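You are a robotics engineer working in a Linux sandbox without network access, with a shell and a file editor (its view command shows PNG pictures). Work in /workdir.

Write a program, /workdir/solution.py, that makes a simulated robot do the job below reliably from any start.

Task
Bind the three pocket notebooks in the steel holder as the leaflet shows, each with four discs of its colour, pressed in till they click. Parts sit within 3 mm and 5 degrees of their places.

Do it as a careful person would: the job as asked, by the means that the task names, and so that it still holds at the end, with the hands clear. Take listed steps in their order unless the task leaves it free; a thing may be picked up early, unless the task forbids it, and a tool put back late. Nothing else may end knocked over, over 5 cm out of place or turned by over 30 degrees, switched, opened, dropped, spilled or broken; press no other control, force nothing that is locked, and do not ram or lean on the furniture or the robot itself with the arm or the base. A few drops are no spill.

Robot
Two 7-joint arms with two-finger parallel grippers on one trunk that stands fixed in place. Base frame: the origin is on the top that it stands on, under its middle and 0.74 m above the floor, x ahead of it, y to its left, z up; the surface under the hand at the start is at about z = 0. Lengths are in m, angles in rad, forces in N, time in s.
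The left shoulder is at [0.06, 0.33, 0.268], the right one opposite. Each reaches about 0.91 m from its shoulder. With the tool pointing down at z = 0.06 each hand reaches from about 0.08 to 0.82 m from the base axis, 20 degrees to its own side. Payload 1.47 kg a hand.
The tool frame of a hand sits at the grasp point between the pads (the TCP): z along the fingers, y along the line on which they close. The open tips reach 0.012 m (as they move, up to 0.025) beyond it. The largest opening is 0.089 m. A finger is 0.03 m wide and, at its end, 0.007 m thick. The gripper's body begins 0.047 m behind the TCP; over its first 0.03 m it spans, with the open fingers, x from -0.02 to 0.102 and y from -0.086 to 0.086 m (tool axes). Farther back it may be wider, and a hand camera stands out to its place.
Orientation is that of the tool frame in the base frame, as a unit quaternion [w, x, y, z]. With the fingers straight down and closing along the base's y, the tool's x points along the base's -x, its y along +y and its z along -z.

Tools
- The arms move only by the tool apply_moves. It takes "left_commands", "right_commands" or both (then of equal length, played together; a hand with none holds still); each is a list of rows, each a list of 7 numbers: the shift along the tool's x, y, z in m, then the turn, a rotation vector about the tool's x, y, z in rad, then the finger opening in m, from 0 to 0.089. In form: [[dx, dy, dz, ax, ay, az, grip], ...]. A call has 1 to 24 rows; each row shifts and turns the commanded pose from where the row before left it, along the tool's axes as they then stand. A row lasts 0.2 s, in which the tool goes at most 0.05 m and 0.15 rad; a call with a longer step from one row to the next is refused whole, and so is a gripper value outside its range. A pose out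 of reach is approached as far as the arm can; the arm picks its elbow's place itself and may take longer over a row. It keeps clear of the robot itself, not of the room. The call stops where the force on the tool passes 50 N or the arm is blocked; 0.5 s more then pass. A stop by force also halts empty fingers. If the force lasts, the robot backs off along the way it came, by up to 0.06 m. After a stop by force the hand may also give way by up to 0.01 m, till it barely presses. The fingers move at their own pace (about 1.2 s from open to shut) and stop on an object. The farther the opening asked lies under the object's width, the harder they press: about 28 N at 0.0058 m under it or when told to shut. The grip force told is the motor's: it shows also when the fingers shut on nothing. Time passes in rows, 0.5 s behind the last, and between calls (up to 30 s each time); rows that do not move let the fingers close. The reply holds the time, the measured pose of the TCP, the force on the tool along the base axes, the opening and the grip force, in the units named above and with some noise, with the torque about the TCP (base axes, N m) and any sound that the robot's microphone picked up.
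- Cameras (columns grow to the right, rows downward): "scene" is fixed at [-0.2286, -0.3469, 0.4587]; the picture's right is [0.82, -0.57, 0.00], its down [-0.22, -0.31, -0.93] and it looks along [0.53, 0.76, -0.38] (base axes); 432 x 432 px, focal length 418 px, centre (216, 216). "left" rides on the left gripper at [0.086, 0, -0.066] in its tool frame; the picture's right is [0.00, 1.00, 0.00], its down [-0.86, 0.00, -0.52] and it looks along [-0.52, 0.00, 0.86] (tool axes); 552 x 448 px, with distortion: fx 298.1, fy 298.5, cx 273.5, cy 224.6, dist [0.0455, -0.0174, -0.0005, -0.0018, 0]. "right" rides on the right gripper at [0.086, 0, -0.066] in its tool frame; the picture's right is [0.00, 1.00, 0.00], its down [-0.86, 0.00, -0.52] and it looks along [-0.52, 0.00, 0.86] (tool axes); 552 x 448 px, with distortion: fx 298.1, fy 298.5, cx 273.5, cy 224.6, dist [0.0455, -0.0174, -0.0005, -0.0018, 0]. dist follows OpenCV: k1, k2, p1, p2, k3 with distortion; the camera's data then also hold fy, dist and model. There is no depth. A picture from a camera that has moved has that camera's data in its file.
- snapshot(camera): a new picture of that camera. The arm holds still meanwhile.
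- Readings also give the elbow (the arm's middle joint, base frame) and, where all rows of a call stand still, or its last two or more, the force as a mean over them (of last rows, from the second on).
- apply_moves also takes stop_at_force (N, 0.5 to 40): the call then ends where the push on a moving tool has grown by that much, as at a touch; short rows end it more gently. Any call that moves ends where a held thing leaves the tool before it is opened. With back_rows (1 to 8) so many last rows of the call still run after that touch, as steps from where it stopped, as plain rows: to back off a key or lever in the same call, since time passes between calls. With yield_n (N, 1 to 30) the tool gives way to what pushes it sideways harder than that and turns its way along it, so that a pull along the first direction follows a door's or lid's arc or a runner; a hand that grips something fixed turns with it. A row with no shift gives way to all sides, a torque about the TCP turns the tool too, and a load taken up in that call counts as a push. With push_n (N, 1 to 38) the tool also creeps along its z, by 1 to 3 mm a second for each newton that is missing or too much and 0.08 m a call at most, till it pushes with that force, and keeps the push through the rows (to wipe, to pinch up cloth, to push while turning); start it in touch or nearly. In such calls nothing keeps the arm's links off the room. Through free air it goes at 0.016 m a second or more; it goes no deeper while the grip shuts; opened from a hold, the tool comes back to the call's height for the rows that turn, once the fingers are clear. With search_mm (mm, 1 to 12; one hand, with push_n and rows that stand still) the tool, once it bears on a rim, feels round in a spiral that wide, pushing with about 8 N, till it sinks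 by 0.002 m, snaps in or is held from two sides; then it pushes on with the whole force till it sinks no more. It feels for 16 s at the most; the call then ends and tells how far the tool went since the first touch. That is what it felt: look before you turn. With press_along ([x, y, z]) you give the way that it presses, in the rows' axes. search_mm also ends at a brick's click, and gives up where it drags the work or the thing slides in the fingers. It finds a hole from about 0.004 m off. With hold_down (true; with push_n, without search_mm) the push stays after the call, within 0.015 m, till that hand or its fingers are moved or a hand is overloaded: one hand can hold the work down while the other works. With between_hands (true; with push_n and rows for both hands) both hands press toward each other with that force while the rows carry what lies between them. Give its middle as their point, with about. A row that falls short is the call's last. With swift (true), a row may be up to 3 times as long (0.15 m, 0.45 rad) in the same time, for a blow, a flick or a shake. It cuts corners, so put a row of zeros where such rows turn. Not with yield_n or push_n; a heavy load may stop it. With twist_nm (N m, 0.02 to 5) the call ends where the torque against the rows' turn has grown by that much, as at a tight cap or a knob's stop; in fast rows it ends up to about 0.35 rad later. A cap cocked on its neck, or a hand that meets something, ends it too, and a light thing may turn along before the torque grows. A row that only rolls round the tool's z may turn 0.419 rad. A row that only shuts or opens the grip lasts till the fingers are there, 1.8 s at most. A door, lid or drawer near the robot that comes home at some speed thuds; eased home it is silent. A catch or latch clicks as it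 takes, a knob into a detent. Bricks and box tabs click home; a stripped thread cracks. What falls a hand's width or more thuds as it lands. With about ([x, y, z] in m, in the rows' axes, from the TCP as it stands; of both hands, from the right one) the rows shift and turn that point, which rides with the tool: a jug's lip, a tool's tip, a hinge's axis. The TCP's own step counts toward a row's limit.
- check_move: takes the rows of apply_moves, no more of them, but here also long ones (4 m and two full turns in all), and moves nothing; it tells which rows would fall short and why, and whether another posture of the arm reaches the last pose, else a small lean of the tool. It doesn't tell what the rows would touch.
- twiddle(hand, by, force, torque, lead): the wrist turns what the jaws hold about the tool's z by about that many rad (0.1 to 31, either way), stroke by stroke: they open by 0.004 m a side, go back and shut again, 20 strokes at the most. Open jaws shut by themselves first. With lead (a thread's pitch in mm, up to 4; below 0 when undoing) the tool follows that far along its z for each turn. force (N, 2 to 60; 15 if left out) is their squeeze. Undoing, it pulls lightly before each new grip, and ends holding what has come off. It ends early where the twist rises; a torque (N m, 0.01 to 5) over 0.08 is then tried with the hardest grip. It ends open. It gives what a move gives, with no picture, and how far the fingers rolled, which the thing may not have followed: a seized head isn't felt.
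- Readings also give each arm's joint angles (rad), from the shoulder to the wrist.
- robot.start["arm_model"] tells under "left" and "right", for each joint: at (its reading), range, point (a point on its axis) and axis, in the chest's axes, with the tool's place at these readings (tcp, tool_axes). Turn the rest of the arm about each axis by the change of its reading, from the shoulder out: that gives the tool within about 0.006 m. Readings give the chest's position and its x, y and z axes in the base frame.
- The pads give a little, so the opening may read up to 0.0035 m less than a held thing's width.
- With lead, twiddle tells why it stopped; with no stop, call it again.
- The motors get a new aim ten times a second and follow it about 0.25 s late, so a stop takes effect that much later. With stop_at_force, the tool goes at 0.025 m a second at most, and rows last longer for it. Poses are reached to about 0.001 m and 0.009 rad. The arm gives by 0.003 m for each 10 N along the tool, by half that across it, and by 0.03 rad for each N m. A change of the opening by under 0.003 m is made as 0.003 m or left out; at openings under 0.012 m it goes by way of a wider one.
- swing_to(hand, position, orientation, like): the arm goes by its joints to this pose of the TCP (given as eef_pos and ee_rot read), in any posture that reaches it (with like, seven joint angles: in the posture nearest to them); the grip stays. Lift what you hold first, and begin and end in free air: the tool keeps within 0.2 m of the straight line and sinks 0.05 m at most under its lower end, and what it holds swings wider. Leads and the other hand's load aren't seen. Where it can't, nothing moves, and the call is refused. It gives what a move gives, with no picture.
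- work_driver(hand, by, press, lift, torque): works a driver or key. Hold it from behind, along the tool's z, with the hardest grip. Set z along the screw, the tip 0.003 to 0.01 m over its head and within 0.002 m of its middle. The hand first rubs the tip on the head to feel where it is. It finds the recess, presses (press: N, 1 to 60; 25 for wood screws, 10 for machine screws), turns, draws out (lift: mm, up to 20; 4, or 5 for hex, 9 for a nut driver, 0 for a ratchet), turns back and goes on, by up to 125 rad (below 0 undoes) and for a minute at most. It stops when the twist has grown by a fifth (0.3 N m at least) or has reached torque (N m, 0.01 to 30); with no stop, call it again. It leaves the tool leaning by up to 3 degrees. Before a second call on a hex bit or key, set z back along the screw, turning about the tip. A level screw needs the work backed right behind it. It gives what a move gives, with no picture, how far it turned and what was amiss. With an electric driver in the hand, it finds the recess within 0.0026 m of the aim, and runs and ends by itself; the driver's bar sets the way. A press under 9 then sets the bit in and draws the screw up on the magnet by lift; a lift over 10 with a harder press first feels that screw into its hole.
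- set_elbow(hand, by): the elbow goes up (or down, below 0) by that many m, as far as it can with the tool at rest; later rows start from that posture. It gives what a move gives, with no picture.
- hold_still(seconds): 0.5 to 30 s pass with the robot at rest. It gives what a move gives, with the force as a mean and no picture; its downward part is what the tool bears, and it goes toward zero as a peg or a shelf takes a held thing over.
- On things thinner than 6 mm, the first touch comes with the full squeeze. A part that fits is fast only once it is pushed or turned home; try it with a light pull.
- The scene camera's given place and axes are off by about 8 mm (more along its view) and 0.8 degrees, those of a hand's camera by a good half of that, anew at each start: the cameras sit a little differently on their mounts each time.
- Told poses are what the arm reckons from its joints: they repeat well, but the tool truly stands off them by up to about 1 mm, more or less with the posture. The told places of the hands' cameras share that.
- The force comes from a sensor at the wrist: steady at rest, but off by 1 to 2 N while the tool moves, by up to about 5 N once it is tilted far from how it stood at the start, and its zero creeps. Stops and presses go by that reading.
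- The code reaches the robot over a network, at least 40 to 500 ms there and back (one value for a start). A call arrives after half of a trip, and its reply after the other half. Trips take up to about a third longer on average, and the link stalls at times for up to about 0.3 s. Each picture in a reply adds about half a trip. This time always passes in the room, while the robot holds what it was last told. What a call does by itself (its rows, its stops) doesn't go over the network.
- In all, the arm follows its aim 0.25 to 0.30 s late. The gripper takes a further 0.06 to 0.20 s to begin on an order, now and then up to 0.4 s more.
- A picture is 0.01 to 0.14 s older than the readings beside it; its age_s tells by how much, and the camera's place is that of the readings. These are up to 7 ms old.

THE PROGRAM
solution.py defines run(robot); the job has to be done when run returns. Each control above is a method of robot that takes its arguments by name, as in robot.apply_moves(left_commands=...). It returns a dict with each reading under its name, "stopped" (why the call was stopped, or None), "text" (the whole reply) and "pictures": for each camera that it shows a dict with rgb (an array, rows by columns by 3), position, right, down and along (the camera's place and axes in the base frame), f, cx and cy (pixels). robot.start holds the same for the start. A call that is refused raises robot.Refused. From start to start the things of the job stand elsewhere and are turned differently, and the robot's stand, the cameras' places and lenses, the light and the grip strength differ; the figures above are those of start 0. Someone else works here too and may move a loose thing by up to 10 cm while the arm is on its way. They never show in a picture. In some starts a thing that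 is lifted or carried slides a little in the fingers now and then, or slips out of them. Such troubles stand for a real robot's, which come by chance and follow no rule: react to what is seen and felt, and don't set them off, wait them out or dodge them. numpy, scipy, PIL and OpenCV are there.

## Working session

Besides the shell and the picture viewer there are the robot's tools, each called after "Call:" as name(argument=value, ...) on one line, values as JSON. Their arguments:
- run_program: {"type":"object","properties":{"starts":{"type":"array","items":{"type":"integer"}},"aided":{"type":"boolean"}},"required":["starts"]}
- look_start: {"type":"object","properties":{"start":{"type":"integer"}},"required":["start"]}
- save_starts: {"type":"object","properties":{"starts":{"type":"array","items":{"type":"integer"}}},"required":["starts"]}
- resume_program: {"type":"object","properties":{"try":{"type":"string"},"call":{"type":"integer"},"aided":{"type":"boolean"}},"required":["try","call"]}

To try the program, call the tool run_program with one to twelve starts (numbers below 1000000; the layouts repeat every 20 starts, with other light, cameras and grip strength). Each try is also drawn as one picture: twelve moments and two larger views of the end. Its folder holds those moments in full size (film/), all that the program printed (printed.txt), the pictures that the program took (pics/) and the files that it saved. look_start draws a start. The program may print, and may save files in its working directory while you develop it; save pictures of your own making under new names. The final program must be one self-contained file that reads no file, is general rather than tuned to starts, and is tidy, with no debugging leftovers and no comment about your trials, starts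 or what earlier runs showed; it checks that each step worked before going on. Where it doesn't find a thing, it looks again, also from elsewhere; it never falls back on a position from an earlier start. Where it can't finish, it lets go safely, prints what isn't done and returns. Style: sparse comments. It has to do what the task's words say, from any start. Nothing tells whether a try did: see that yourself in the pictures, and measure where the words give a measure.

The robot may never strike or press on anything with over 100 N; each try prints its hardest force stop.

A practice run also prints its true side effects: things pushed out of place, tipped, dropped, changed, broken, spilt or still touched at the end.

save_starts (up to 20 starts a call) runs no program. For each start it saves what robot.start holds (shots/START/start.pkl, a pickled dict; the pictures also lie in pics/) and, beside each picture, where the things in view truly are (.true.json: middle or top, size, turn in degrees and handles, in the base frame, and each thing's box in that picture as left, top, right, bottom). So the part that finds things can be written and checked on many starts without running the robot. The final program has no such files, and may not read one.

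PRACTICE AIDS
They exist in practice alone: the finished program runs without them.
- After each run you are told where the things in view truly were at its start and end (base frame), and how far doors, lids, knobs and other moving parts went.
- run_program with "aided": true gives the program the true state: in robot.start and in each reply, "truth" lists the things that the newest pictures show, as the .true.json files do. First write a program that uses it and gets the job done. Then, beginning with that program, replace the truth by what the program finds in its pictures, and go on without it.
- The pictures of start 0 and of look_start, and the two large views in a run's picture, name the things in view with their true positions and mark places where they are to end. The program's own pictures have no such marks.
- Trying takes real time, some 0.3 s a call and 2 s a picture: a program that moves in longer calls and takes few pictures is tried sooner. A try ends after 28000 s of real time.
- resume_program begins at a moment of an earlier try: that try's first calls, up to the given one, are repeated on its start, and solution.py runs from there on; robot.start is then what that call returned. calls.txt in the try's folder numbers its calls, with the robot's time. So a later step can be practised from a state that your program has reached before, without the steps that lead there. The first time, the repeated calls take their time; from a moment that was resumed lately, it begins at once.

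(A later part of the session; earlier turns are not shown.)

Call:
run_program(starts=[6], aided=true)

```text
start 6: the program ran to its end; ended at 458 s after 286 calls; force stops 0; side effects: none; picture: runs/007_start6/film.png
truly, at the start (base frame, m): pocket notebook middle [0.322, 0.265, 0.049], turned -84.0 degrees; pocket notebook middle [0.387, 0.272, 0.049], turned -84.0 degrees; pocket notebook middle [0.258, 0.259, 0.049], turned -84.0 degrees; binding disc middle [0.124, -0.128, 0.026], turned -59.0 degrees; binding disc middle [0.183, -0.226, 0.026], turned -59.0 degrees; binding disc middle [0.216, -0.161, 0.026], turned -59.0 degrees; binding disc middle [0.249, -0.096, 0.026], turned -59.0 degrees; binding disc middle [0.163, -0.193, 0.026], turned -59.0 degrees; binding disc middle [0.177, -0.096, 0.026], turned -59.0 degrees; binding disc middle [0.236, -0.194, 0.026], turned -59.0 degrees; binding disc middle [0.23, -0.064, 0.026], turned -59.0 degrees; binding disc middle [0.143, -0.161, 0.026], turned -59.0 degrees; binding disc middle [0.196, -0.129, 0.026], turned -59.0 degrees; binding disc middle [0.269, -0.129, 0.026], turned -59.0 degrees; binding disc middle [0.289, -0.161, 0.026], turned -59.0 degrees; leaflet middle [0.571, 0.125, 0.133], turned -89.0 degrees
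truly, at the end (base frame, m): pocket notebook middle [0.222, 0.074, 0.045], turned -90.0 degrees; pocket notebook middle [0.287, 0.074, 0.045], turned -90.0 degrees; pocket notebook middle [0.352, 0.075, 0.045], turned -90.0 degrees; binding disc middle [0.123, -0.128, 0.026], turned -58.0 degrees; binding disc middle [0.183, -0.225, 0.026], turned -58.0 degrees; binding disc middle [0.216, -0.16, 0.026], turned -58.0 degrees; binding disc middle [0.222, 0.036, 0.088], turned -90.0 degrees; binding disc middle [0.163, -0.193, 0.026], turned -58.0 degrees; binding disc middle [0.176, -0.095, 0.026], turned -58.0 degrees; binding disc middle [0.236, -0.192, 0.026], turned -58.0 degrees; binding disc middle [0.287, 0.036, 0.088], turned -90.0 degrees; binding disc middle [0.143, -0.16, 0.026], turned -58.0 degrees; binding disc middle [0.196, -0.128, 0.026], turned -58.0 degrees; binding disc middle [0.268, -0.127, 0.026], turned -58.0 degrees; binding disc middle [0.288, -0.159, 0.026], turned -58.0 degrees; short punch pin middle [0.352, -0.449, 0.03], turned -90.0 degrees
```

```bash
cd /workdir; wc -l dev/p*.py dev/rec.py; ls runs/007_start6; grep -n -v "^call" runs/007_start6/trace.txt | head -150
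```

```text
   87 dev/p0_head.py
   72 dev/p1_kin.py
  168 dev/p2_arm.py
  329 dev/p3_vis.py
  246 dev/p4_job.py
   35 dev/rec.py
  937 total
calls.txt
film
film.png
log.pkl
pics
printed.txt
solution.py
trace.txt
1:  #1 snapshot left
2:    fingers 0.9310344827586207 [-0.0005  0.0023 -0.0142 -0.0021  0.0037 -0.003 ]
3:  #2 snapshot right
4:    fingers 0.9285714285714286 [ 0.0073 -0.0007  0.0034 -0.001   0.0056  0.0042]
5:  #3 swing l t3 0  [0.3186, 0.0261, 0.3181] F [0.9, 0.8, -0.7] op 0.0889 0.1 q [0.87, -0.12, -0.05, 1.89, 0.08, 1.56, -2.72] dq 0.05 
6:  #4 apply l t5 2  [0.3186, 0.0261, 0.3181] F [0.9, 0.6, -0.5] op 0.0889 0.1  
7:  #5 snapshot left
8:    find_holder [0.2866 0.0741] 0.9583333333333334
9:    find_tray [ 0.2049 -0.1471] 0.9332408
10:  #6 swing r t10 0  [0.354, -0.39, 0.3274] F [0.1, 0.2, 0.0] op 0.0889 0.1 q [-0.19, -0.61, -0.01, 2.3, -0.0, 1.45, 0.0] dq 0.01 
11:  #7 swing l t11 0  [0.2457, -0.1632, 0.1893] F [1.0, 0.9, -0.4] op 0.0889 0.1 q [1.11, 0.34, 0.05, 1.7, 0.13, 1.25, -2.42] dq 0.04 
12:  #8 apply l t14 2  [0.2458, -0.163, 0.1895] F [0.9, 0.6, -0.5] op 0.0889 0.0  
13:  #9 snapshot left
14:    find_tray [ 0.2055 -0.1467] 0.96661973
15:    {0: 'red', 1: 'yellow', 2: 'blue', 3: 'red', 4: 'yellow', 5: 'red', 6: 'blue', 7: 'yellow', 8: 'blue', 9: 'blue', 10: 'red', 11: 'yellow'}
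16:    books [(array([0.3224, 0.2644]), np.float64(0.9285714285714286)), (array([0.2604, 0.2325]), np.float64(0.7285714285714285))]
17:  #10 swing l t17 0  [0.2747, 0.3061, 0.3182] F [0.9, 0.2, -0.1] op 0.0889 0.0 q [0.1, -0.76, -0.06, 2.39, 0.05, 1.68, -2.68] dq 0.04 
18:  #11 apply l t18 2  [0.2748, 0.306, 0.3183] F [1.0, 0.3, -0.1] op 0.0889 0.0  
19:  #12 snapshot left
20:    books [(array([0.3226, 0.2645]), np.float64(1.0)), (array([0.3875, 0.2712]), np.float64(1.0)), (array([0.2579, 0.2579]), np.float64(1.0))]
21:  #13 swing l t21 0  [0.2846, 0.2647, 0.2466] F [-0.8, -0.5, 0.3] op 0.0889 0.0 q [0.48, -1.16, -0.08, 2.85, -0.19, 1.23, -2.66] dq 0.03 
22:  #14 apply l t22 2  [0.2847, 0.2648, 0.2468] F [-1.0, -0.4, 0.6] op 0.0889 0.1  
23:  #15 snapshot left
24:    [1.     0.     0.     0.     1.     0.     0.     0.     0.9798]
25:    book red right 0.2989817205637343 -1 0.0
26:  #16 swing l t27 0  [0.3234, 0.4735, 0.3283] F [0.1, 0.2, 0.0] op 0.0889 0.0 q [-0.5, -0.61, -0.0, 2.3, 0.0, 1.46, 0.0] dq 0.00 
27:  #17 swing r t30 0  [0.2689, 0.0313, 0.1865] F [0.3, -0.2, 0.6] op 0.0889 0.1 q [0.98, -0.25, 0.05, 2.49, 0.07, 0.7, -0.2] dq 0.03 
28:  #18 apply r t31 2  [0.2693, 0.031, 0.1867] F [0.3, -0.1, 0.5] op 0.0889 0.1  
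29:  #19 snapshot right
30:  #20 swing r t35 0  [0.3336, 0.0743, 0.187] F [0.2, 0.3, 0.3] op 0.0889 0.1 q [0.72, 0.2, 0.2, 1.91, 0.14, 1.16, -2.29] dq 0.01 
31:  #21 apply r t36 2  [0.3335, 0.0742, 0.187] F [0.2, 0.3, 0.3] op 0.0889 0.0  
32:  #22 snapshot right
33:    calibrated right 0.9256756756756757 [ 0.0066 -0.001   0.0035 -0.0057  0.008   0.0032] [0.2863 0.0747 0.    ] 0.002500356625936757
34:  #23 swing r t40 0  [0.3232, 0.2646, 0.1851] F [-0.2, 0.2, 0.0] op 0.0889 0.0 q [1.13, 0.68, 0.03, 1.2, -0.02, 1.26, -0.51] dq 0.03 
35:  #24 apply r t42 5  [0.3227, 0.2646, 0.1254] F [-0.2, 0.3, -0.1] op 0.0337 0.1  
36:  #25 snapshot right
37:    racked [-0.0011  0.0009  0.    ] 0.00046303933891589377 1.0 [0.3214 0.2653 0.086 ]
38:  #26 apply r t45 10 {'stop_at_force': 8} [0.3217, 0.265, 0.0773] F [0.0, 0.2, 0.3] op 0.0337 0.1  
39:  #27 apply r t48 2  [0.3218, 0.265, 0.0774] F [-0.2, 0.1, 0.3] op 0.0108 27.6  
40:  #28 apply r t50 5  [0.3212, 0.2652, 0.1852] F [0.2, 0.3, -0.9] op 0.0108 27.9  
41:  #29 swing r t52 0  [0.2212, 0.074, 0.1853] F [0.2, 0.3, -0.5] op 0.0108 27.7 q [1.09, -0.07, 0.1, 2.24, 0.0, 0.96, -0.38] dq 0.10 
42:  #30 apply r t54 5  [0.2213, 0.0743, 0.1135] F [0.2, 0.2, -0.7] op 0.0108 28.2  
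43:  #31 snapshot right
44:    in hand [0.0007 0.0005 0.0001] [-0.0016  0.      0.    ] 0.8461538461538461
45:    holder [0.2861 0.0745 0.    ] 0.0011425979231547863 0.9060773480662984
46:  #32 apply r t55 1  [0.2211, 0.0736, 0.1071] F [-0.2, 0.4, -0.9] op 0.0108 28.2  
47:  #33 apply r t58 11 {'stop_at_force': 8} [0.2212, 0.0739, 0.0768] F [0.0, 0.5, -0.5] op 0.0108 27.4  
48:  #34 apply r t61 14 {'stop_at_force': 3} [0.2212, 0.074, 0.0737] F [0.3, 0.2, 0.6] op 0.0108 28.1  {'stopped': "stopped in row 8 (right hand): the force on the tool changed by as much as was asked; the commanded pose now lies on the row's line, as far along as the tool got", 'stopped in row 8 (right hand)': "the force on the tool changed by as much as was asked; the commanded pose now lies on the row's line, as far along as the tool got"}
49:    top at [0.2208 0.0743 0.0823]
50:  #35 apply r t62 2  [0.2212, 0.074, 0.0737] F [0.3, 0.1, 0.1] op 0.0341 0.2  
51:  #36 apply r t64 4  [0.2217, 0.0737, 0.1208] F [0.0, 0.2, 0.0] op 0.0341 0.0  
52:  #37 snapshot right
53:    standing [ 0.0005 -0.0005 -0.0002] [-0.0092 -0.     -0.003 ] 1.0
54:    book yellow right 0.32362086212146995 1 0.0
55:  #38 apply r t67 3  [0.2222, 0.074, 0.1856] F [-0.2, 0.1, -0.3] op 0.0341 0.0  
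56:  #39 swing r t71 0  [0.388, 0.271, 0.1848] F [-0.1, 0.1, 0.2] op 0.0341 0.1 q [1.08, 0.87, -0.03, 0.89, 0.03, 1.39, 2.53] dq 0.03 
57:  #40 apply r t73 5  [0.3871, 0.2708, 0.1252] F [0.2, 0.1, 0.0] op 0.0341 0.0  
58:  #41 snapshot right
59:    racked [-0.0015  0.0005  0.    ] -0.0003638438879746131 0.8428571428571429 [0.386  0.2715 0.086 ]
60:  #42 apply r t76 10 {'stop_at_force': 8} [0.3849, 0.2705, 0.0777] F [0.2, 0.1, 0.3] op 0.0341 0.1  
61:  #43 apply r t78 2  [0.3851, 0.2704, 0.0777] F [0.5, 0.0, 0.3] op 0.0108 27.9  
62:  #44 apply r t80 5  [0.3852, 0.2707, 0.1835] F [0.2, 0.3, -1.5] op 0.0108 27.8  
63:  #45 swing r t82 0  [0.2863, 0.0744, 0.1852] F [0.1, 0.2, -0.7] op 0.0108 27.9 q [1.07, 0.02, -0.0, 2.14, -0.0, 0.97, 2.63] dq 0.01 
64:  #46 apply r t84 5  [0.2853, 0.0731, 0.1133] F [0.2, 0.2, -0.4] op 0.0108 27.9  
65:  #47 snapshot right
66:    in hand [-0.0012  0.0003  0.0001] [0.0085 0.     0.    ] 0.7837837837837838
67:    holder [0.2861 0.0746 0.    ] 0.0011711452146265767 0.8832116788321168
68:  #48 apply r t86 1  [0.2856, 0.0734, 0.1079] F [0.1, 0.4, -0.4] op 0.0108 28.1  
69:  #49 apply r t89 11 {'stop_at_force': 8} [0.2855, 0.0734, 0.0763] F [0.3, 0.2, -0.6] op 0.0108 28.1  
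70:  #50 apply r t92 14 {'stop_at_force': 3} [0.2855, 0.0736, 0.0736] F [0.5, 0.3, 0.4] op 0.0108 28.5  {'stopped': "stopped in row 8 (right hand): the force on the tool changed by as much as was asked; the commanded pose now lies on the row's line, as far along as the tool got", 'stopped in row 8 (right hand)': "the force on the tool changed by as much as was asked; the commanded pose now lies on the row's line, as far along as the tool got"}
71:    top at [0.2865 0.0746 0.0819]
72:  #51 apply r t93 2  [0.2855, 0.0736, 0.0735] F [0.0, 0.2, 0.1] op 0.0341 0.1  
73:  #52 apply r t95 4  [0.2845, 0.0734, 0.1214] F [0.5, 0.2, 0.0] op 0.0341 0.2  
74:  #53 snapshot right
75:    standing [-0.0005 -0.      0.    ] [ 0.0059  0.     -0.0022] 0.9142857142857143
76:    book blue right 0.22855229946866157 -1 0.0
77:  #54 apply r t97 3  [0.2839, 0.0731, 0.1854] F [0.1, 0.2, 0.3] op 0.0341 0.0  
78:  #55 swing r t102 0  [0.2579, 0.2583, 0.1848] F [0.0, 0.2, 0.2] op 0.0341 0.1 q [1.22, 0.56, 0.04, 1.4, -0.02, 1.19, -0.41] dq 0.04 
79:  #56 apply r t104 5  [0.258, 0.2583, 0.1258] F [0.3, 0.0, 0.2] op 0.0341 0.1  
80:  #57 snapshot right
81:    racked [-0.001   0.0007  0.    ] 0.0017570500587754667 1.0 [0.2568 0.2585 0.086 ]
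82:  #58 apply r t107 10 {'stop_at_force': 8} [0.2565, 0.2583, 0.0781] F [0.3, 0.1, 0.3] op 0.0341 0.0  
83:  #59 apply r t109 2  [0.2564, 0.2583, 0.078] F [0.1, 0.2, 0.3] op 0.0108 27.9  
84:  #60 apply r t111 5  [0.2567, 0.2581, 0.1849] F [0.2, 0.1, -0.6] op 0.0108 28.1  
85:  #61 swing r t113 0  [0.3514, 0.0759, 0.1851] F [0.2, 0.1, -0.4] op 0.0108 27.7 q [0.95, 0.14, 0.0, 2.0, 0.0, 1.01, -0.63] dq 0.01 
86:  #62 apply r t115 5  [0.3508, 0.0755, 0.1137] F [0.2, 0.4, -0.8] op 0.0108 27.4  
87:  #63 snapshot right
88:    in hand [-0.0004 -0.0009 -0.0008] [-0.0234  0.      0.    ] 0.85
89:    holder [0.2862 0.0749 0.    ] 0.0015331050939157683 0.9523809523809523
90:  #64 apply r t118 1  [0.3514, 0.0742, 0.1075] F [0.2, 0.2, -0.5] op 0.0108 28.1  
91:  #65 apply r t121 11 {'stop_at_force': 8} [0.3507, 0.0748, 0.077] F [0.0, 0.0, -0.4] op 0.0108 28.0  
92:  #66 apply r t123 14 {'stop_at_force': 3} [0.3511, 0.075, 0.0739] F [0.2, 0.5, 0.3] op 0.0108 28.1  {'stopped': "stopped in row 10 (right hand): the force on the tool changed by as much as was asked; the commanded pose now lies on the row's line, as far along as the tool got", 'stopped in row 10 (right hand)': "the force on the tool changed by as much as was asked; the commanded pose now lies on the row's line, as far along as the tool got"}
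93:    top at [0.3516 0.0751 0.0819]
94:  #67 apply r t125 2  [0.3512, 0.075, 0.0738] F [0.3, 0.0, 0.0] op 0.0341 0.1  
95:  #68 apply r t127 4  [0.3505, 0.0748, 0.1219] F [0.2, 0.1, 0.1] op 0.0341 0.1  
96:  #69 snapshot right
97:    standing [ 0.0002 -0.0001 -0.0006] [-0.0113 -0.     -0.0071] 0.9285714285714286
98:    disc red 0 left 10 0.3338358545000573 0 0
99:  #70 apply r t130 2  [0.3504, 0.0746, 0.1703] F [0.1, 0.6, 0.3] op 0.0341 0.0  
100:  #71 swing r t132 0  [0.3538, -0.3903, 0.3283] F [0.3, 0.3, 0.0] op 0.0341 0.0 q [-0.19, -0.61, -0.01, 2.3, -0.0, 1.45, 0.0] dq 0.01 
101:  #72 swing l t134 0  [0.2687, 0.1168, 0.1892] F [-0.5, -0.7, 0.6] op 0.0889 0.1 q [0.72, -0.73, 0.03, 2.82, 0.13, 0.87, -0.51] dq 0.01 
102:  #73 apply l t136 2  [0.2689, 0.1171, 0.1893] F [-0.6, -0.4, 0.5] op 0.0889 0.0  
103:  #74 snapshot left
104:  #75 swing l t140 0  [0.332, 0.0745, 0.1895] F [0.1, 1.0, -0.4] op 0.0889 0.1 q [0.83, -0.16, -0.14, 2.3, 0.12, 1.15, -2.5] dq 0.01 
105:  #76 apply l t141 2  [0.3321, 0.0743, 0.1896] F [0.8, 0.8, -0.5] op 0.0889 0.2  
106:  #77 snapshot left
107:    calibrated left 0.9273504273504274 [-0.0013  0.0019 -0.0141 -0.0053  0.0074 -0.0025] [0.2876 0.0745 0.    ] -0.000607144788287541
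108:  #78 swing l t144 0  [0.2487, -0.099, 0.1601] F [0.0, 0.1, 0.0] op 0.0889 0.1 q [1.02, 0.08, 0.14, 2.15, -0.02, 0.92, -1.43] dq 0.14 
109:  #79 apply l t146 5  [0.2487, -0.0979, 0.0877] F [-0.4, 0.1, 0.0] op 0.0176 0.1  
110:  #80 snapshot left
111:    seat [0.0021 0.0007 0.    ] [ 0.0012  0.     -0.    ] 0.9736842105263158 [ 0.2502 -0.0968  0.026 ]
112:  #81 apply l t147 1  [0.2503, -0.0969, 0.0693] F [-0.1, 0.4, 0.0] op 0.0176 0.0  
113:  #82 apply l t149 6 {'stop_at_force': 8} [0.2501, -0.0966, 0.0477] F [0.0, 0.4, -0.1] op 0.0176 0.0  
114:  #83 apply l t151 2  [0.2501, -0.0965, 0.0475] F [0.1, 0.4, 0.0] op 0.0048 26.5  
115:  #84 apply l t153 5  [0.2495, -0.0964, 0.1596] F [-0.2, 0.0, -0.2] op 0.0053 26.3  
116:  #85 swing l t155 0  [0.2216, 0.0363, 0.1599] F [-0.3, 0.1, 0.1] op 0.0053 26.5 q [1.06, -0.37, 0.0, 2.61, 0.0, 0.9, -2.07] dq 0.01 
117:  #86 apply l t156 3  [0.2209, 0.0371, 0.136] F [-0.3, 0.4, 0.1] op 0.0053 26.0  
118:  #87 snapshot left
119:    in hand [-0.     -0.      0.0215] [ 0.0033  0.0007 -0.0042] 0.0
120:    book [ 0.0018 -0.0009  0.    ] [ 0.      0.     -0.0034] 0.9206349206349206
121:  #88 apply l t158 1  [0.2228, 0.0362, 0.1251] F [-0.1, 0.4, -0.1] op 0.0053 26.7  
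122:  #89 apply l t159 3  [0.2233, 0.0351, 0.1188] F [-0.1, 0.2, 0.1] op 0.0053 26.0  
123:  #90 apply l t161 3  [0.2231, 0.0353, 0.1177] F [-0.1, 0.3, 0.2] op 0.0053 26.3  
124:    press 0.0078 [ 0.0001 -0.0002  0.0142] [-0.1, 0.3, 0.2]
125:  #91 apply l t162 3  [0.2235, 0.0351, 0.1167] F [0.1, 0.1, 0.0] op 0.0053 26.1  
126:    press 0.0066 [ 0.0005 -0.0004  0.0132] [0.1, 0.1, 0.0]
127:  #92 apply l t164 3  [0.2234, 0.0354, 0.1158] F [0.1, 0.0, 0.2] op 0.0053 26.5  
128:    press 0.0054 [ 0.0004 -0.0001  0.0123] [0.1, 0.0, 0.2]
129:  #93 apply l t165 3  [0.2232, 0.0352, 0.1146] F [-0.3, 0.3, 0.1] op 0.0053 26.1  
130:    press 0.0042 [ 0.0002 -0.0003  0.0111] [-0.3, 0.3, 0.1]
131:  #94 apply l t167 3  [0.2234, 0.0355, 0.1136] F [-0.2, 0.4, 0.1] op 0.0053 26.9  
132:    press 0.003 [0.0004 0.     0.0101] [-0.2, 0.4, 0.1]
133:  #95 apply l t168 3  [0.2233, 0.0351, 0.1115] F [-0.2, 0.1, -0.1] op 0.0053 26.4  
134:    press 0.0018 [ 0.0003 -0.0004  0.008 ] [-0.2, 0.1, -0.1]
135:  #96 apply l t170 3  [0.2234, 0.0351, 0.1105] F [-0.1, 0.3, 0.1] op 0.0053 26.1  
136:    press 0.0006 [ 0.0004 -0.0004  0.007 ] [-0.1, 0.3, 0.1]
137:  #97 apply l t171 3  [0.2235, 0.035, 0.1095] F [0.0, 0.3, 0.2] op 0.0053 26.4  
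138:    press -0.0006 [ 0.0005 -0.0005  0.006 ] [0.0, 0.3, 0.2]
139:  #98 apply l t173 3  [0.2232, 0.0354, 0.1087] F [-0.2, 0.6, 0.9] op 0.0053 26.9  
140:    press -0.0018 [ 0.0002 -0.0001  0.0052] [-0.2, 0.6, 0.9]
141:  #99 apply l t174 3  [0.2233, 0.0353, 0.1085] F [-0.1, 0.4, 2.7] op 0.0053 26.5  
142:    press -0.003 [ 0.0003 -0.0002  0.005 ] [-0.1, 0.4, 2.7]
143:  #100 apply l t176 3  [0.2232, 0.0354, 0.1083] F [-0.2, 0.1, 4.9] op 0.0053 26.2  
144:    press -0.0042 [ 0.0003 -0.0001  0.0048] [-0.2, 0.1, 4.9]
145:  #101 apply l t177 3  [0.2235, 0.035, 0.108] F [-0.3, 2.0, 9.0] op 0.0053 26.3  
146:    press -0.0054 [ 0.0006 -0.0005  0.0045] [-0.3, 2.0, 9.0]
147:  #102 apply l t179 3  [0.2234, 0.035, 0.108] F [-0.6, 1.9, 8.8] op 0.0053 26.9  
148:    press -0.0066 [ 0.0005 -0.0005  0.0045] [-0.6, 1.9, 8.8]
149:  #103 apply l t180 3  [0.2236, 0.0349, 0.1079] F [-0.7, 4.2, 13.7] op 0.0053 26.2  {'heard': 'snap'}
150:    press -0.0078 [ 0.0007 -0.0006  0.0044] [-0.7, 4.2, 13.7]
```

```bash
cd /workdir/dev; cat p0_head.py p1_kin.py p2_arm.py
```

```text
"""Stands three notebooks in the steel holder and presses four discs of its colour into each."""
import itertools

import cv2
import numpy as np
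from scipy import ndimage
from scipy.optimize import least_squares
from scipy.spatial.transform import Rotation

HANDS = ('left', 'right')
COLOURS = ('red', 'yellow', 'blue')
X, Y, Z = np.eye(3)


class Trouble(Exception):
    """A step did not work."""


class Lost(Trouble):
    """The part is no longer in the fingers."""


# ---------------------------------------------------------------- frames

def frame(position=(0, 0, 0), rotation=np.eye(3)):
    T = np.eye(4)
    T[:3, :3], T[:3, 3] = rotation, position
    return T


def turn(axis, angle):
    angle = np.asarray(angle, float)
    i, j = (axis + 1) % 3, (axis + 2) % 3
    R = np.zeros(angle.shape + (3, 3))
    R[..., axis, axis] = 1
    R[..., i, i] = R[..., j, j] = np.cos(angle)
    R[..., j, i] = np.sin(angle)
    R[..., i, j] = -R[..., j, i]
    return R


def shift(x=0.0, y=0.0, z=0.0):
    return frame((x, y, z))


def spin(axis, angle):
    return frame(rotation=turn(axis, angle))


def nudge(six):
    return frame(six[:3], cv2.Rodrigues(np.array(six[3:6], float))[0])


def inverse(T):
    return frame(-T[:3, :3].T @ T[:3, 3], T[:3, :3].T)


def carry(T, points):
    return np.asarray(points, float) @ T[:3, :3].T + T[:3, 3]


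def rotvec(R):
    return Rotation.from_matrix(R[:3, :3]).as_rotvec()


def length(v):
    return np.linalg.norm(v, axis=-1)


def unit(v):
    return v / np.maximum(length(v), 1e-12)[..., None]


def heading(T):
    return np.arctan2(T[1, 0], T[0, 0])


def between(A, B, t):
    return frame(A[:3, 3] + t * (B[:3, 3] - A[:3, 3]),
                 A[:3, :3] @ cv2.Rodrigues(t * rotvec(inverse(A) @ B))[0])


def downward(yaw, lean=0.0):
    """Tool axes with the fingers down and the camera facing along yaw; lean steepens its view."""
    return turn(2, yaw) @ turn(1, np.pi + lean)


# ---------------------------------------------------------------- kinematics

UPPER_ARM = np.array([0.0525, 0, 0.293])
FOREARM = np.array([-0.0775, 0, 0.3425])
WRIST_TO_TCP = np.array([-0.076, 0, 0.247])
OPEN = 0.089

# Balls (x, y, z, radius) that cover the links, in the axes of shoulder, elbow, wrist and tool.
UPPER_BALLS = np.array([[0, 0, 0, .105], [0, 0, .10, .085], [0, 0, .20, .06]])
FORE_BALLS = np.array([[0, 0, 0, .10], [-.0775, 0, .08, .085], [-.0775, 0, .17, .05], [-.0775, 0, .26, .06]])
WRIST_BALLS = np.array([[0, 0, 0, .075], [-.076, 0, .01, .055], [-.076, 0, .07, .05]])
TOOL_BALLS = np.array([[0, 0, -.14, .058], [-.008, 0, -.095, .056], [0, .03, -.05, .03], [0, -.03, -.05, .03],
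                       [.097, 0, -.083, .028], [.06, 0, -.11, .02]])
RADII = np.concatenate([b[:, 3] for b in (UPPER_BALLS, FORE_BALLS, WRIST_BALLS, TOOL_BALLS)])
TOOL = slice(-len(TOOL_BALLS), None)
POLE = np.array([[.03, 0, .08, .06]] + [[-.35 * z, 0, .08 + z, .045] for z in np.arange(0, .7, .06)])


def tip_reach(opening):
    return np.interp(opening, [0, 0.012, 0.03, 0.06, OPEN], [0.0232, 0.0235, 0.0232, 0.0195, 0.0107])


class Kinematics:
    def __init__(self, model, chest):
        self.shoulder = np.add(model['point'][0], chest)
        self.low, self.high = np.array(model['range']).T
        self.sign = np.ones(7)
        self.sign[::2] = np.sign(model['axis'][0][2])

    def links(self, q):
        q = np.atleast_2d(q) * self.sign
        upper = turn(2, q[:, 0]) @ turn(1, q[:, 1]) @ turn(2, q[:, 2])
        fore = upper @ turn(1, q[:, 3])
        hand = fore @ turn(2, q[:, 4]) @ turn(1, q[:, 5])
        elbow = self.shoulder + upper @ UPPER_ARM
        wrist = elbow + fore @ FOREARM
        return ((self.shoulder[None], upper), (elbow, fore), (wrist, hand),
                (wrist + hand @ WRIST_TO_TCP, hand @ turn(2, q[:, 6] + np.pi)))

    def tool(self, q):
        position, axes = self.links(q)[-1]
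        return frame(position[0], axes[0])

    def balls(self, q):
        shapes = (UPPER_BALLS, FORE_BALLS, WRIST_BALLS, TOOL_BALLS)
        return np.concatenate([p[:, None] + shape[:, :3] @ R.transpose(0, 2, 1)
                               for (p, R), shape in zip(self.links(q), shapes)], axis=1)

    def postures(self, T):
        """Closed-form joint angles for a tool pose, sampled over the last joint."""
        seen = T[:3, :3].T @ (T[:3, 3] - self.shoulder)
        steps = np.r_[0.01, 0.02, 0.04, 0.07, np.arange(0.1, 1.6, 0.06)]
        steps = np.r_[0, steps, -steps]
        q7 = np.tile(np.r_[steps, steps + np.pi] - np.arctan2(seen[1], seen[0]), 2)
        branch = np.repeat([1, -1], len(q7) // 2)
        hand = T[:3, :3] @ turn(2, -q7 - np.pi)
        d = (T[:3, 3] - self.shoulder) @ hand - WRIST_TO_TCP
        a, b = length(UPPER_ARM), length(FOREARM)
        bend = ((d ** 2).sum(1) - a * a - b * b) / (2 * a * b)
        q4 = np.arctan2(*UPPER_ARM[::2]) - np.arctan2(*FOREARM[::2]) + np.arccos(bend.clip(-1, 0.9999))
        e = turn(1, -q4) @ UPPER_ARM + FOREARM
        sine = -d[:, 1] / e[:, 0]
        q5 = np.arctan2(sine, branch * np.sqrt((1 - sine ** 2).clip(0)))
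        q6 = np.arctan2(e[:, 0] * np.cos(q5), e[:, 2]) - np.arctan2(d[:, 0], d[:, 2])
        R = hand @ turn(1, -q6) @ turn(2, -q5) @ turn(1, -q4)
        q = np.c_[np.arctan2(R[:, 1, 2], R[:, 0, 2]), np.arccos(R[:, 2, 2].clip(-1, 1)),
                  np.arctan2(R[:, 2, 1], -R[:, 2, 0]), q4, q5, q6, q7][(abs(bend) < 0.995) & (abs(sine) < 1)]
        q = np.r_[q, q * [1, -1, 1, 1, 1, 1, 1] + [np.pi, 0, np.pi, 0, 0, 0, 0]] * self.sign
        q = (q + np.pi) % (2 * np.pi) - np.pi
        return q[((q > self.low + 0.04) & (q < self.high - 0.04)).all(1) & (abs(q[:, 2]) < 2.0)]


# ---------------------------------------------------------------- motion

class Arm:
    def __init__(self, job, name):
        self.job, self.name = job, name
        start = job.robot.start
        self.kin = Kinematics(start['arm_model'][name], start['chest position'])
        self.aim = self.pose
        self.grip = min(self.read('opening'), OPEN)
        self.mounts = []
        self.camera_error = np.zeros(6)
        self.calibrated = False
        self.rest = None
        self.stays = True

    def read(self, key):
        return self.job.state[f'{self.name}_{key}']

    @property
    def pose(self):
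        return frame(self.read('eef_pos'), Rotation.from_quat(np.roll(self.read('ee_rot'), -1)).as_matrix())

    @property
    def joints(self):
        return np.array(self.read('joint angles'))

    @property
    def other(self):
        return next(arm for arm in self.job.arms if arm is not self)

    @property
    def expected(self):
        """The posture that the other arm has to reckon with."""
        return self.joints if self.stays else self.rest

    @property
    def mount(self):
        mean = np.mean(self.mounts, axis=0)
        u, _, v = np.linalg.svd(mean[:3, :3])
        return frame(mean[:3, 3], u @ v)

    def look(self):
        picture = self.job.robot.snapshot(camera=self.name)['pictures'][self.name]
        axes = np.array([picture['right'], picture['down'], picture['along']], float).T
        self.mounts.append(inverse(self.pose) @ frame(picture['position'], axes))
        return View(picture, self)

    def clearance(self, q):
        """Least gap, for each posture, to the robot itself, the leaflets and the things on the table."""
        balls = self.kin.balls(q)

        def gap(part, others):
            apart = length(balls[:, part, None] - others[..., :3]) - others[..., 3]
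            return apart.min(2) - RADII[part]

        columns = np.array([[*arm.kin.shoulder[:2], z, 0.052] for arm in self.job.arms for z in np.arange(.03, .3, .03)])
        fixed = np.r_[POLE, np.c_[self.other.kin.balls(self.other.expected)[0], RADII]]
        upper = np.concatenate([balls[:, None, :3], np.full((len(balls), 1, 3, 1), 0.055)], axis=3)
        x, y, z = np.moveaxis(balls, 2, 0)
        leaflet = np.maximum(0.89 * (self.job.leaflet_foot(y) + 0.5 * z - x), z - 0.27) - RADII
        return np.c_[gap(TOOL, columns), gap(slice(8, None), upper), gap(slice(1, None), fixed), leaflet,
                     (z - RADII)[:, 1:8] - 0.11, x - RADII + 0.36,
                     self.job.room[1] - y - RADII, y - RADII - self.job.room[0]].min(1)

    def strain(self, q):
        margin = np.minimum(q - self.kin.low, self.kin.high - q)
        margin[:, 3] = 2 * np.minimum(margin[:, 3], (q[:, 3] - 0.5) / 2)
        swivel = self.kin.links(q)[1][1][:, 2, 1]
        gap = self.clearance(q)
        cost = 20 * ((0.35 - margin).clip(0) ** 2).sum(1) + 1.5 * swivel ** 2 + 2 * (1 - gap / 0.03).clip(0) ** 2
        cost += 0.1 * q[:, 2] ** 2 + (abs(q[:, [0, 1, 4]]) - 1.4).clip(0).sum(1)
        return np.where(gap > 0, cost, np.inf)

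    def plan(self, poses, near=None):
        """Cost and postures for going straight through nearby poses."""
        total, paths = None, None
        for T in poses:
            q = self.kin.postures(T)
            cost = self.strain(q) / len(poses) if len(q) else np.zeros(0)
            q, cost = q[np.isfinite(cost)], cost[np.isfinite(cost)]
            if not len(q):
                return np.inf, None
            if total is None:
                total, paths = cost + (0 if near is None else 0.03 * length(q - near)), q[:, None]
                continue
            step = abs(paths[:, None, -1] - q).max(2)
            table = total[:, None] + np.where(step < 0.9, step ** 2, np.inf)
            total = table.min(0) + cost
            paths = np.concatenate([paths[table.argmin(0)], q[:, None]], axis=1)
        return total.min(), paths[total.argmin()]

    def play(self, rows, **guards):
        rows = [[*map(float, row), float(self.grip)] for row in rows]
        for i in range(0, len(rows), 24):
            reply = self.job.state = self.job.robot.apply_moves(**{f'{self.name}_commands': rows[i:i + 24]}, **guards)
            if reply['stopped']:
                break
        return reply

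    def rows_to(self, T, step, start=None):
        start = self.aim if start is None else start
        change = inverse(start) @ T
        twist = rotvec(change)
        n = int(max(length(change[:3, 3]) / step, length(twist) / 0.1)) + 1
        return [np.r_[change[:3, 3] @ cv2.Rodrigues(twist * i / n)[0], twist] / n for i in range(n)]

    def line(self, T, step=0.025, settle=0, **guards):
        reply = self.play(self.rows_to(T, step) + [np.zeros(6)] * settle, **guards)
        arrived = not reply['stopped'] and length(self.pose[:3, 3] - T[:3, 3]) < 0.004
        self.aim = T if arrived else self.pose
        return arrived

        self.grip = opening
        self.play([np.zeros(6)] * 2)
        return self.read('opening')

    def passable(self, a, b, floor):
        q = np.linspace(a, b, int(abs(b - a).max() / 0.06) + 3)
        gaps = self.clearance(q)
        return gaps.min() >= min(0, gaps[0]) and self.kin.links(q)[-1][0][:, 2].min() > floor - 0.012

    def route(self, goal, floor):
        start = self.joints
        if self.passable(start, goal, floor):
            return [goal]
        random = np.random.default_rng(0)
        for spread in np.repeat([0.08, 0.15, 0.3, 0.5, 0.8], 40):
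            stages = np.linspace(start, goal, 3 if spread < 0.2 else random.integers(3, 5))
            stages[1:-1] = (stages[1:-1] + random.normal(0, spread, 7)).clip(self.kin.low + 0.1, self.kin.high - 0.1)
            if all(self.passable(a, b, floor) for a, b in zip(stages, stages[1:])):
                return list(stages[1:])
        raise Trouble(f'the {self.name} arm finds no clear way')

    def swing(self, q):
        path = self.kin.links(np.linspace(self.joints, q, 11))[-1][0]
        if length(path - np.linspace(path[0], path[-1], 11)).max() > 0.15 or \
                path[:, 2].min() < min(path[0, 2], path[-1, 2]) - 0.035:
            self.swing((self.joints + q) / 2)
            return self.swing(q)
        T = self.kin.tool(q)
        try:
            self.job.state = self.job.robot.swing_to(
                hand=self.name, position=T[:3, 3].tolist(), like=q.tolist(),
                orientation=np.roll(Rotation.from_matrix(T[:3, :3]).as_quat(), 1).tolist())
        except self.job.robot.Refused as refusal:
            raise Trouble(f'swing refused: {refusal}')
        self.aim = self.pose if self.job.state['stopped'] else T
        if self.job.state['stopped']:
            raise Trouble(self.job.state['stopped'])

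    def park(self):
        if length(self.pose[:3, 3] - self.kin.tool(self.rest)[:3, 3]) > 0.01:
            stays, self.other.stays = self.other.stays, True
            try:
                self.travel(self.rest)
            finally:
                self.other.stays = stays

    def travel(self, goal, floor=0.17):
        if not self.other.stays:
            self.other.park()
        if self.aim[2, 3] < floor - 0.005:
            self.line(shift(z=floor - self.aim[2, 3]) @ self.aim)
        for q in self.route(goal, min(floor, self.aim[2, 3], self.kin.tool(goal)[2, 3])):
            self.swing(q)
```

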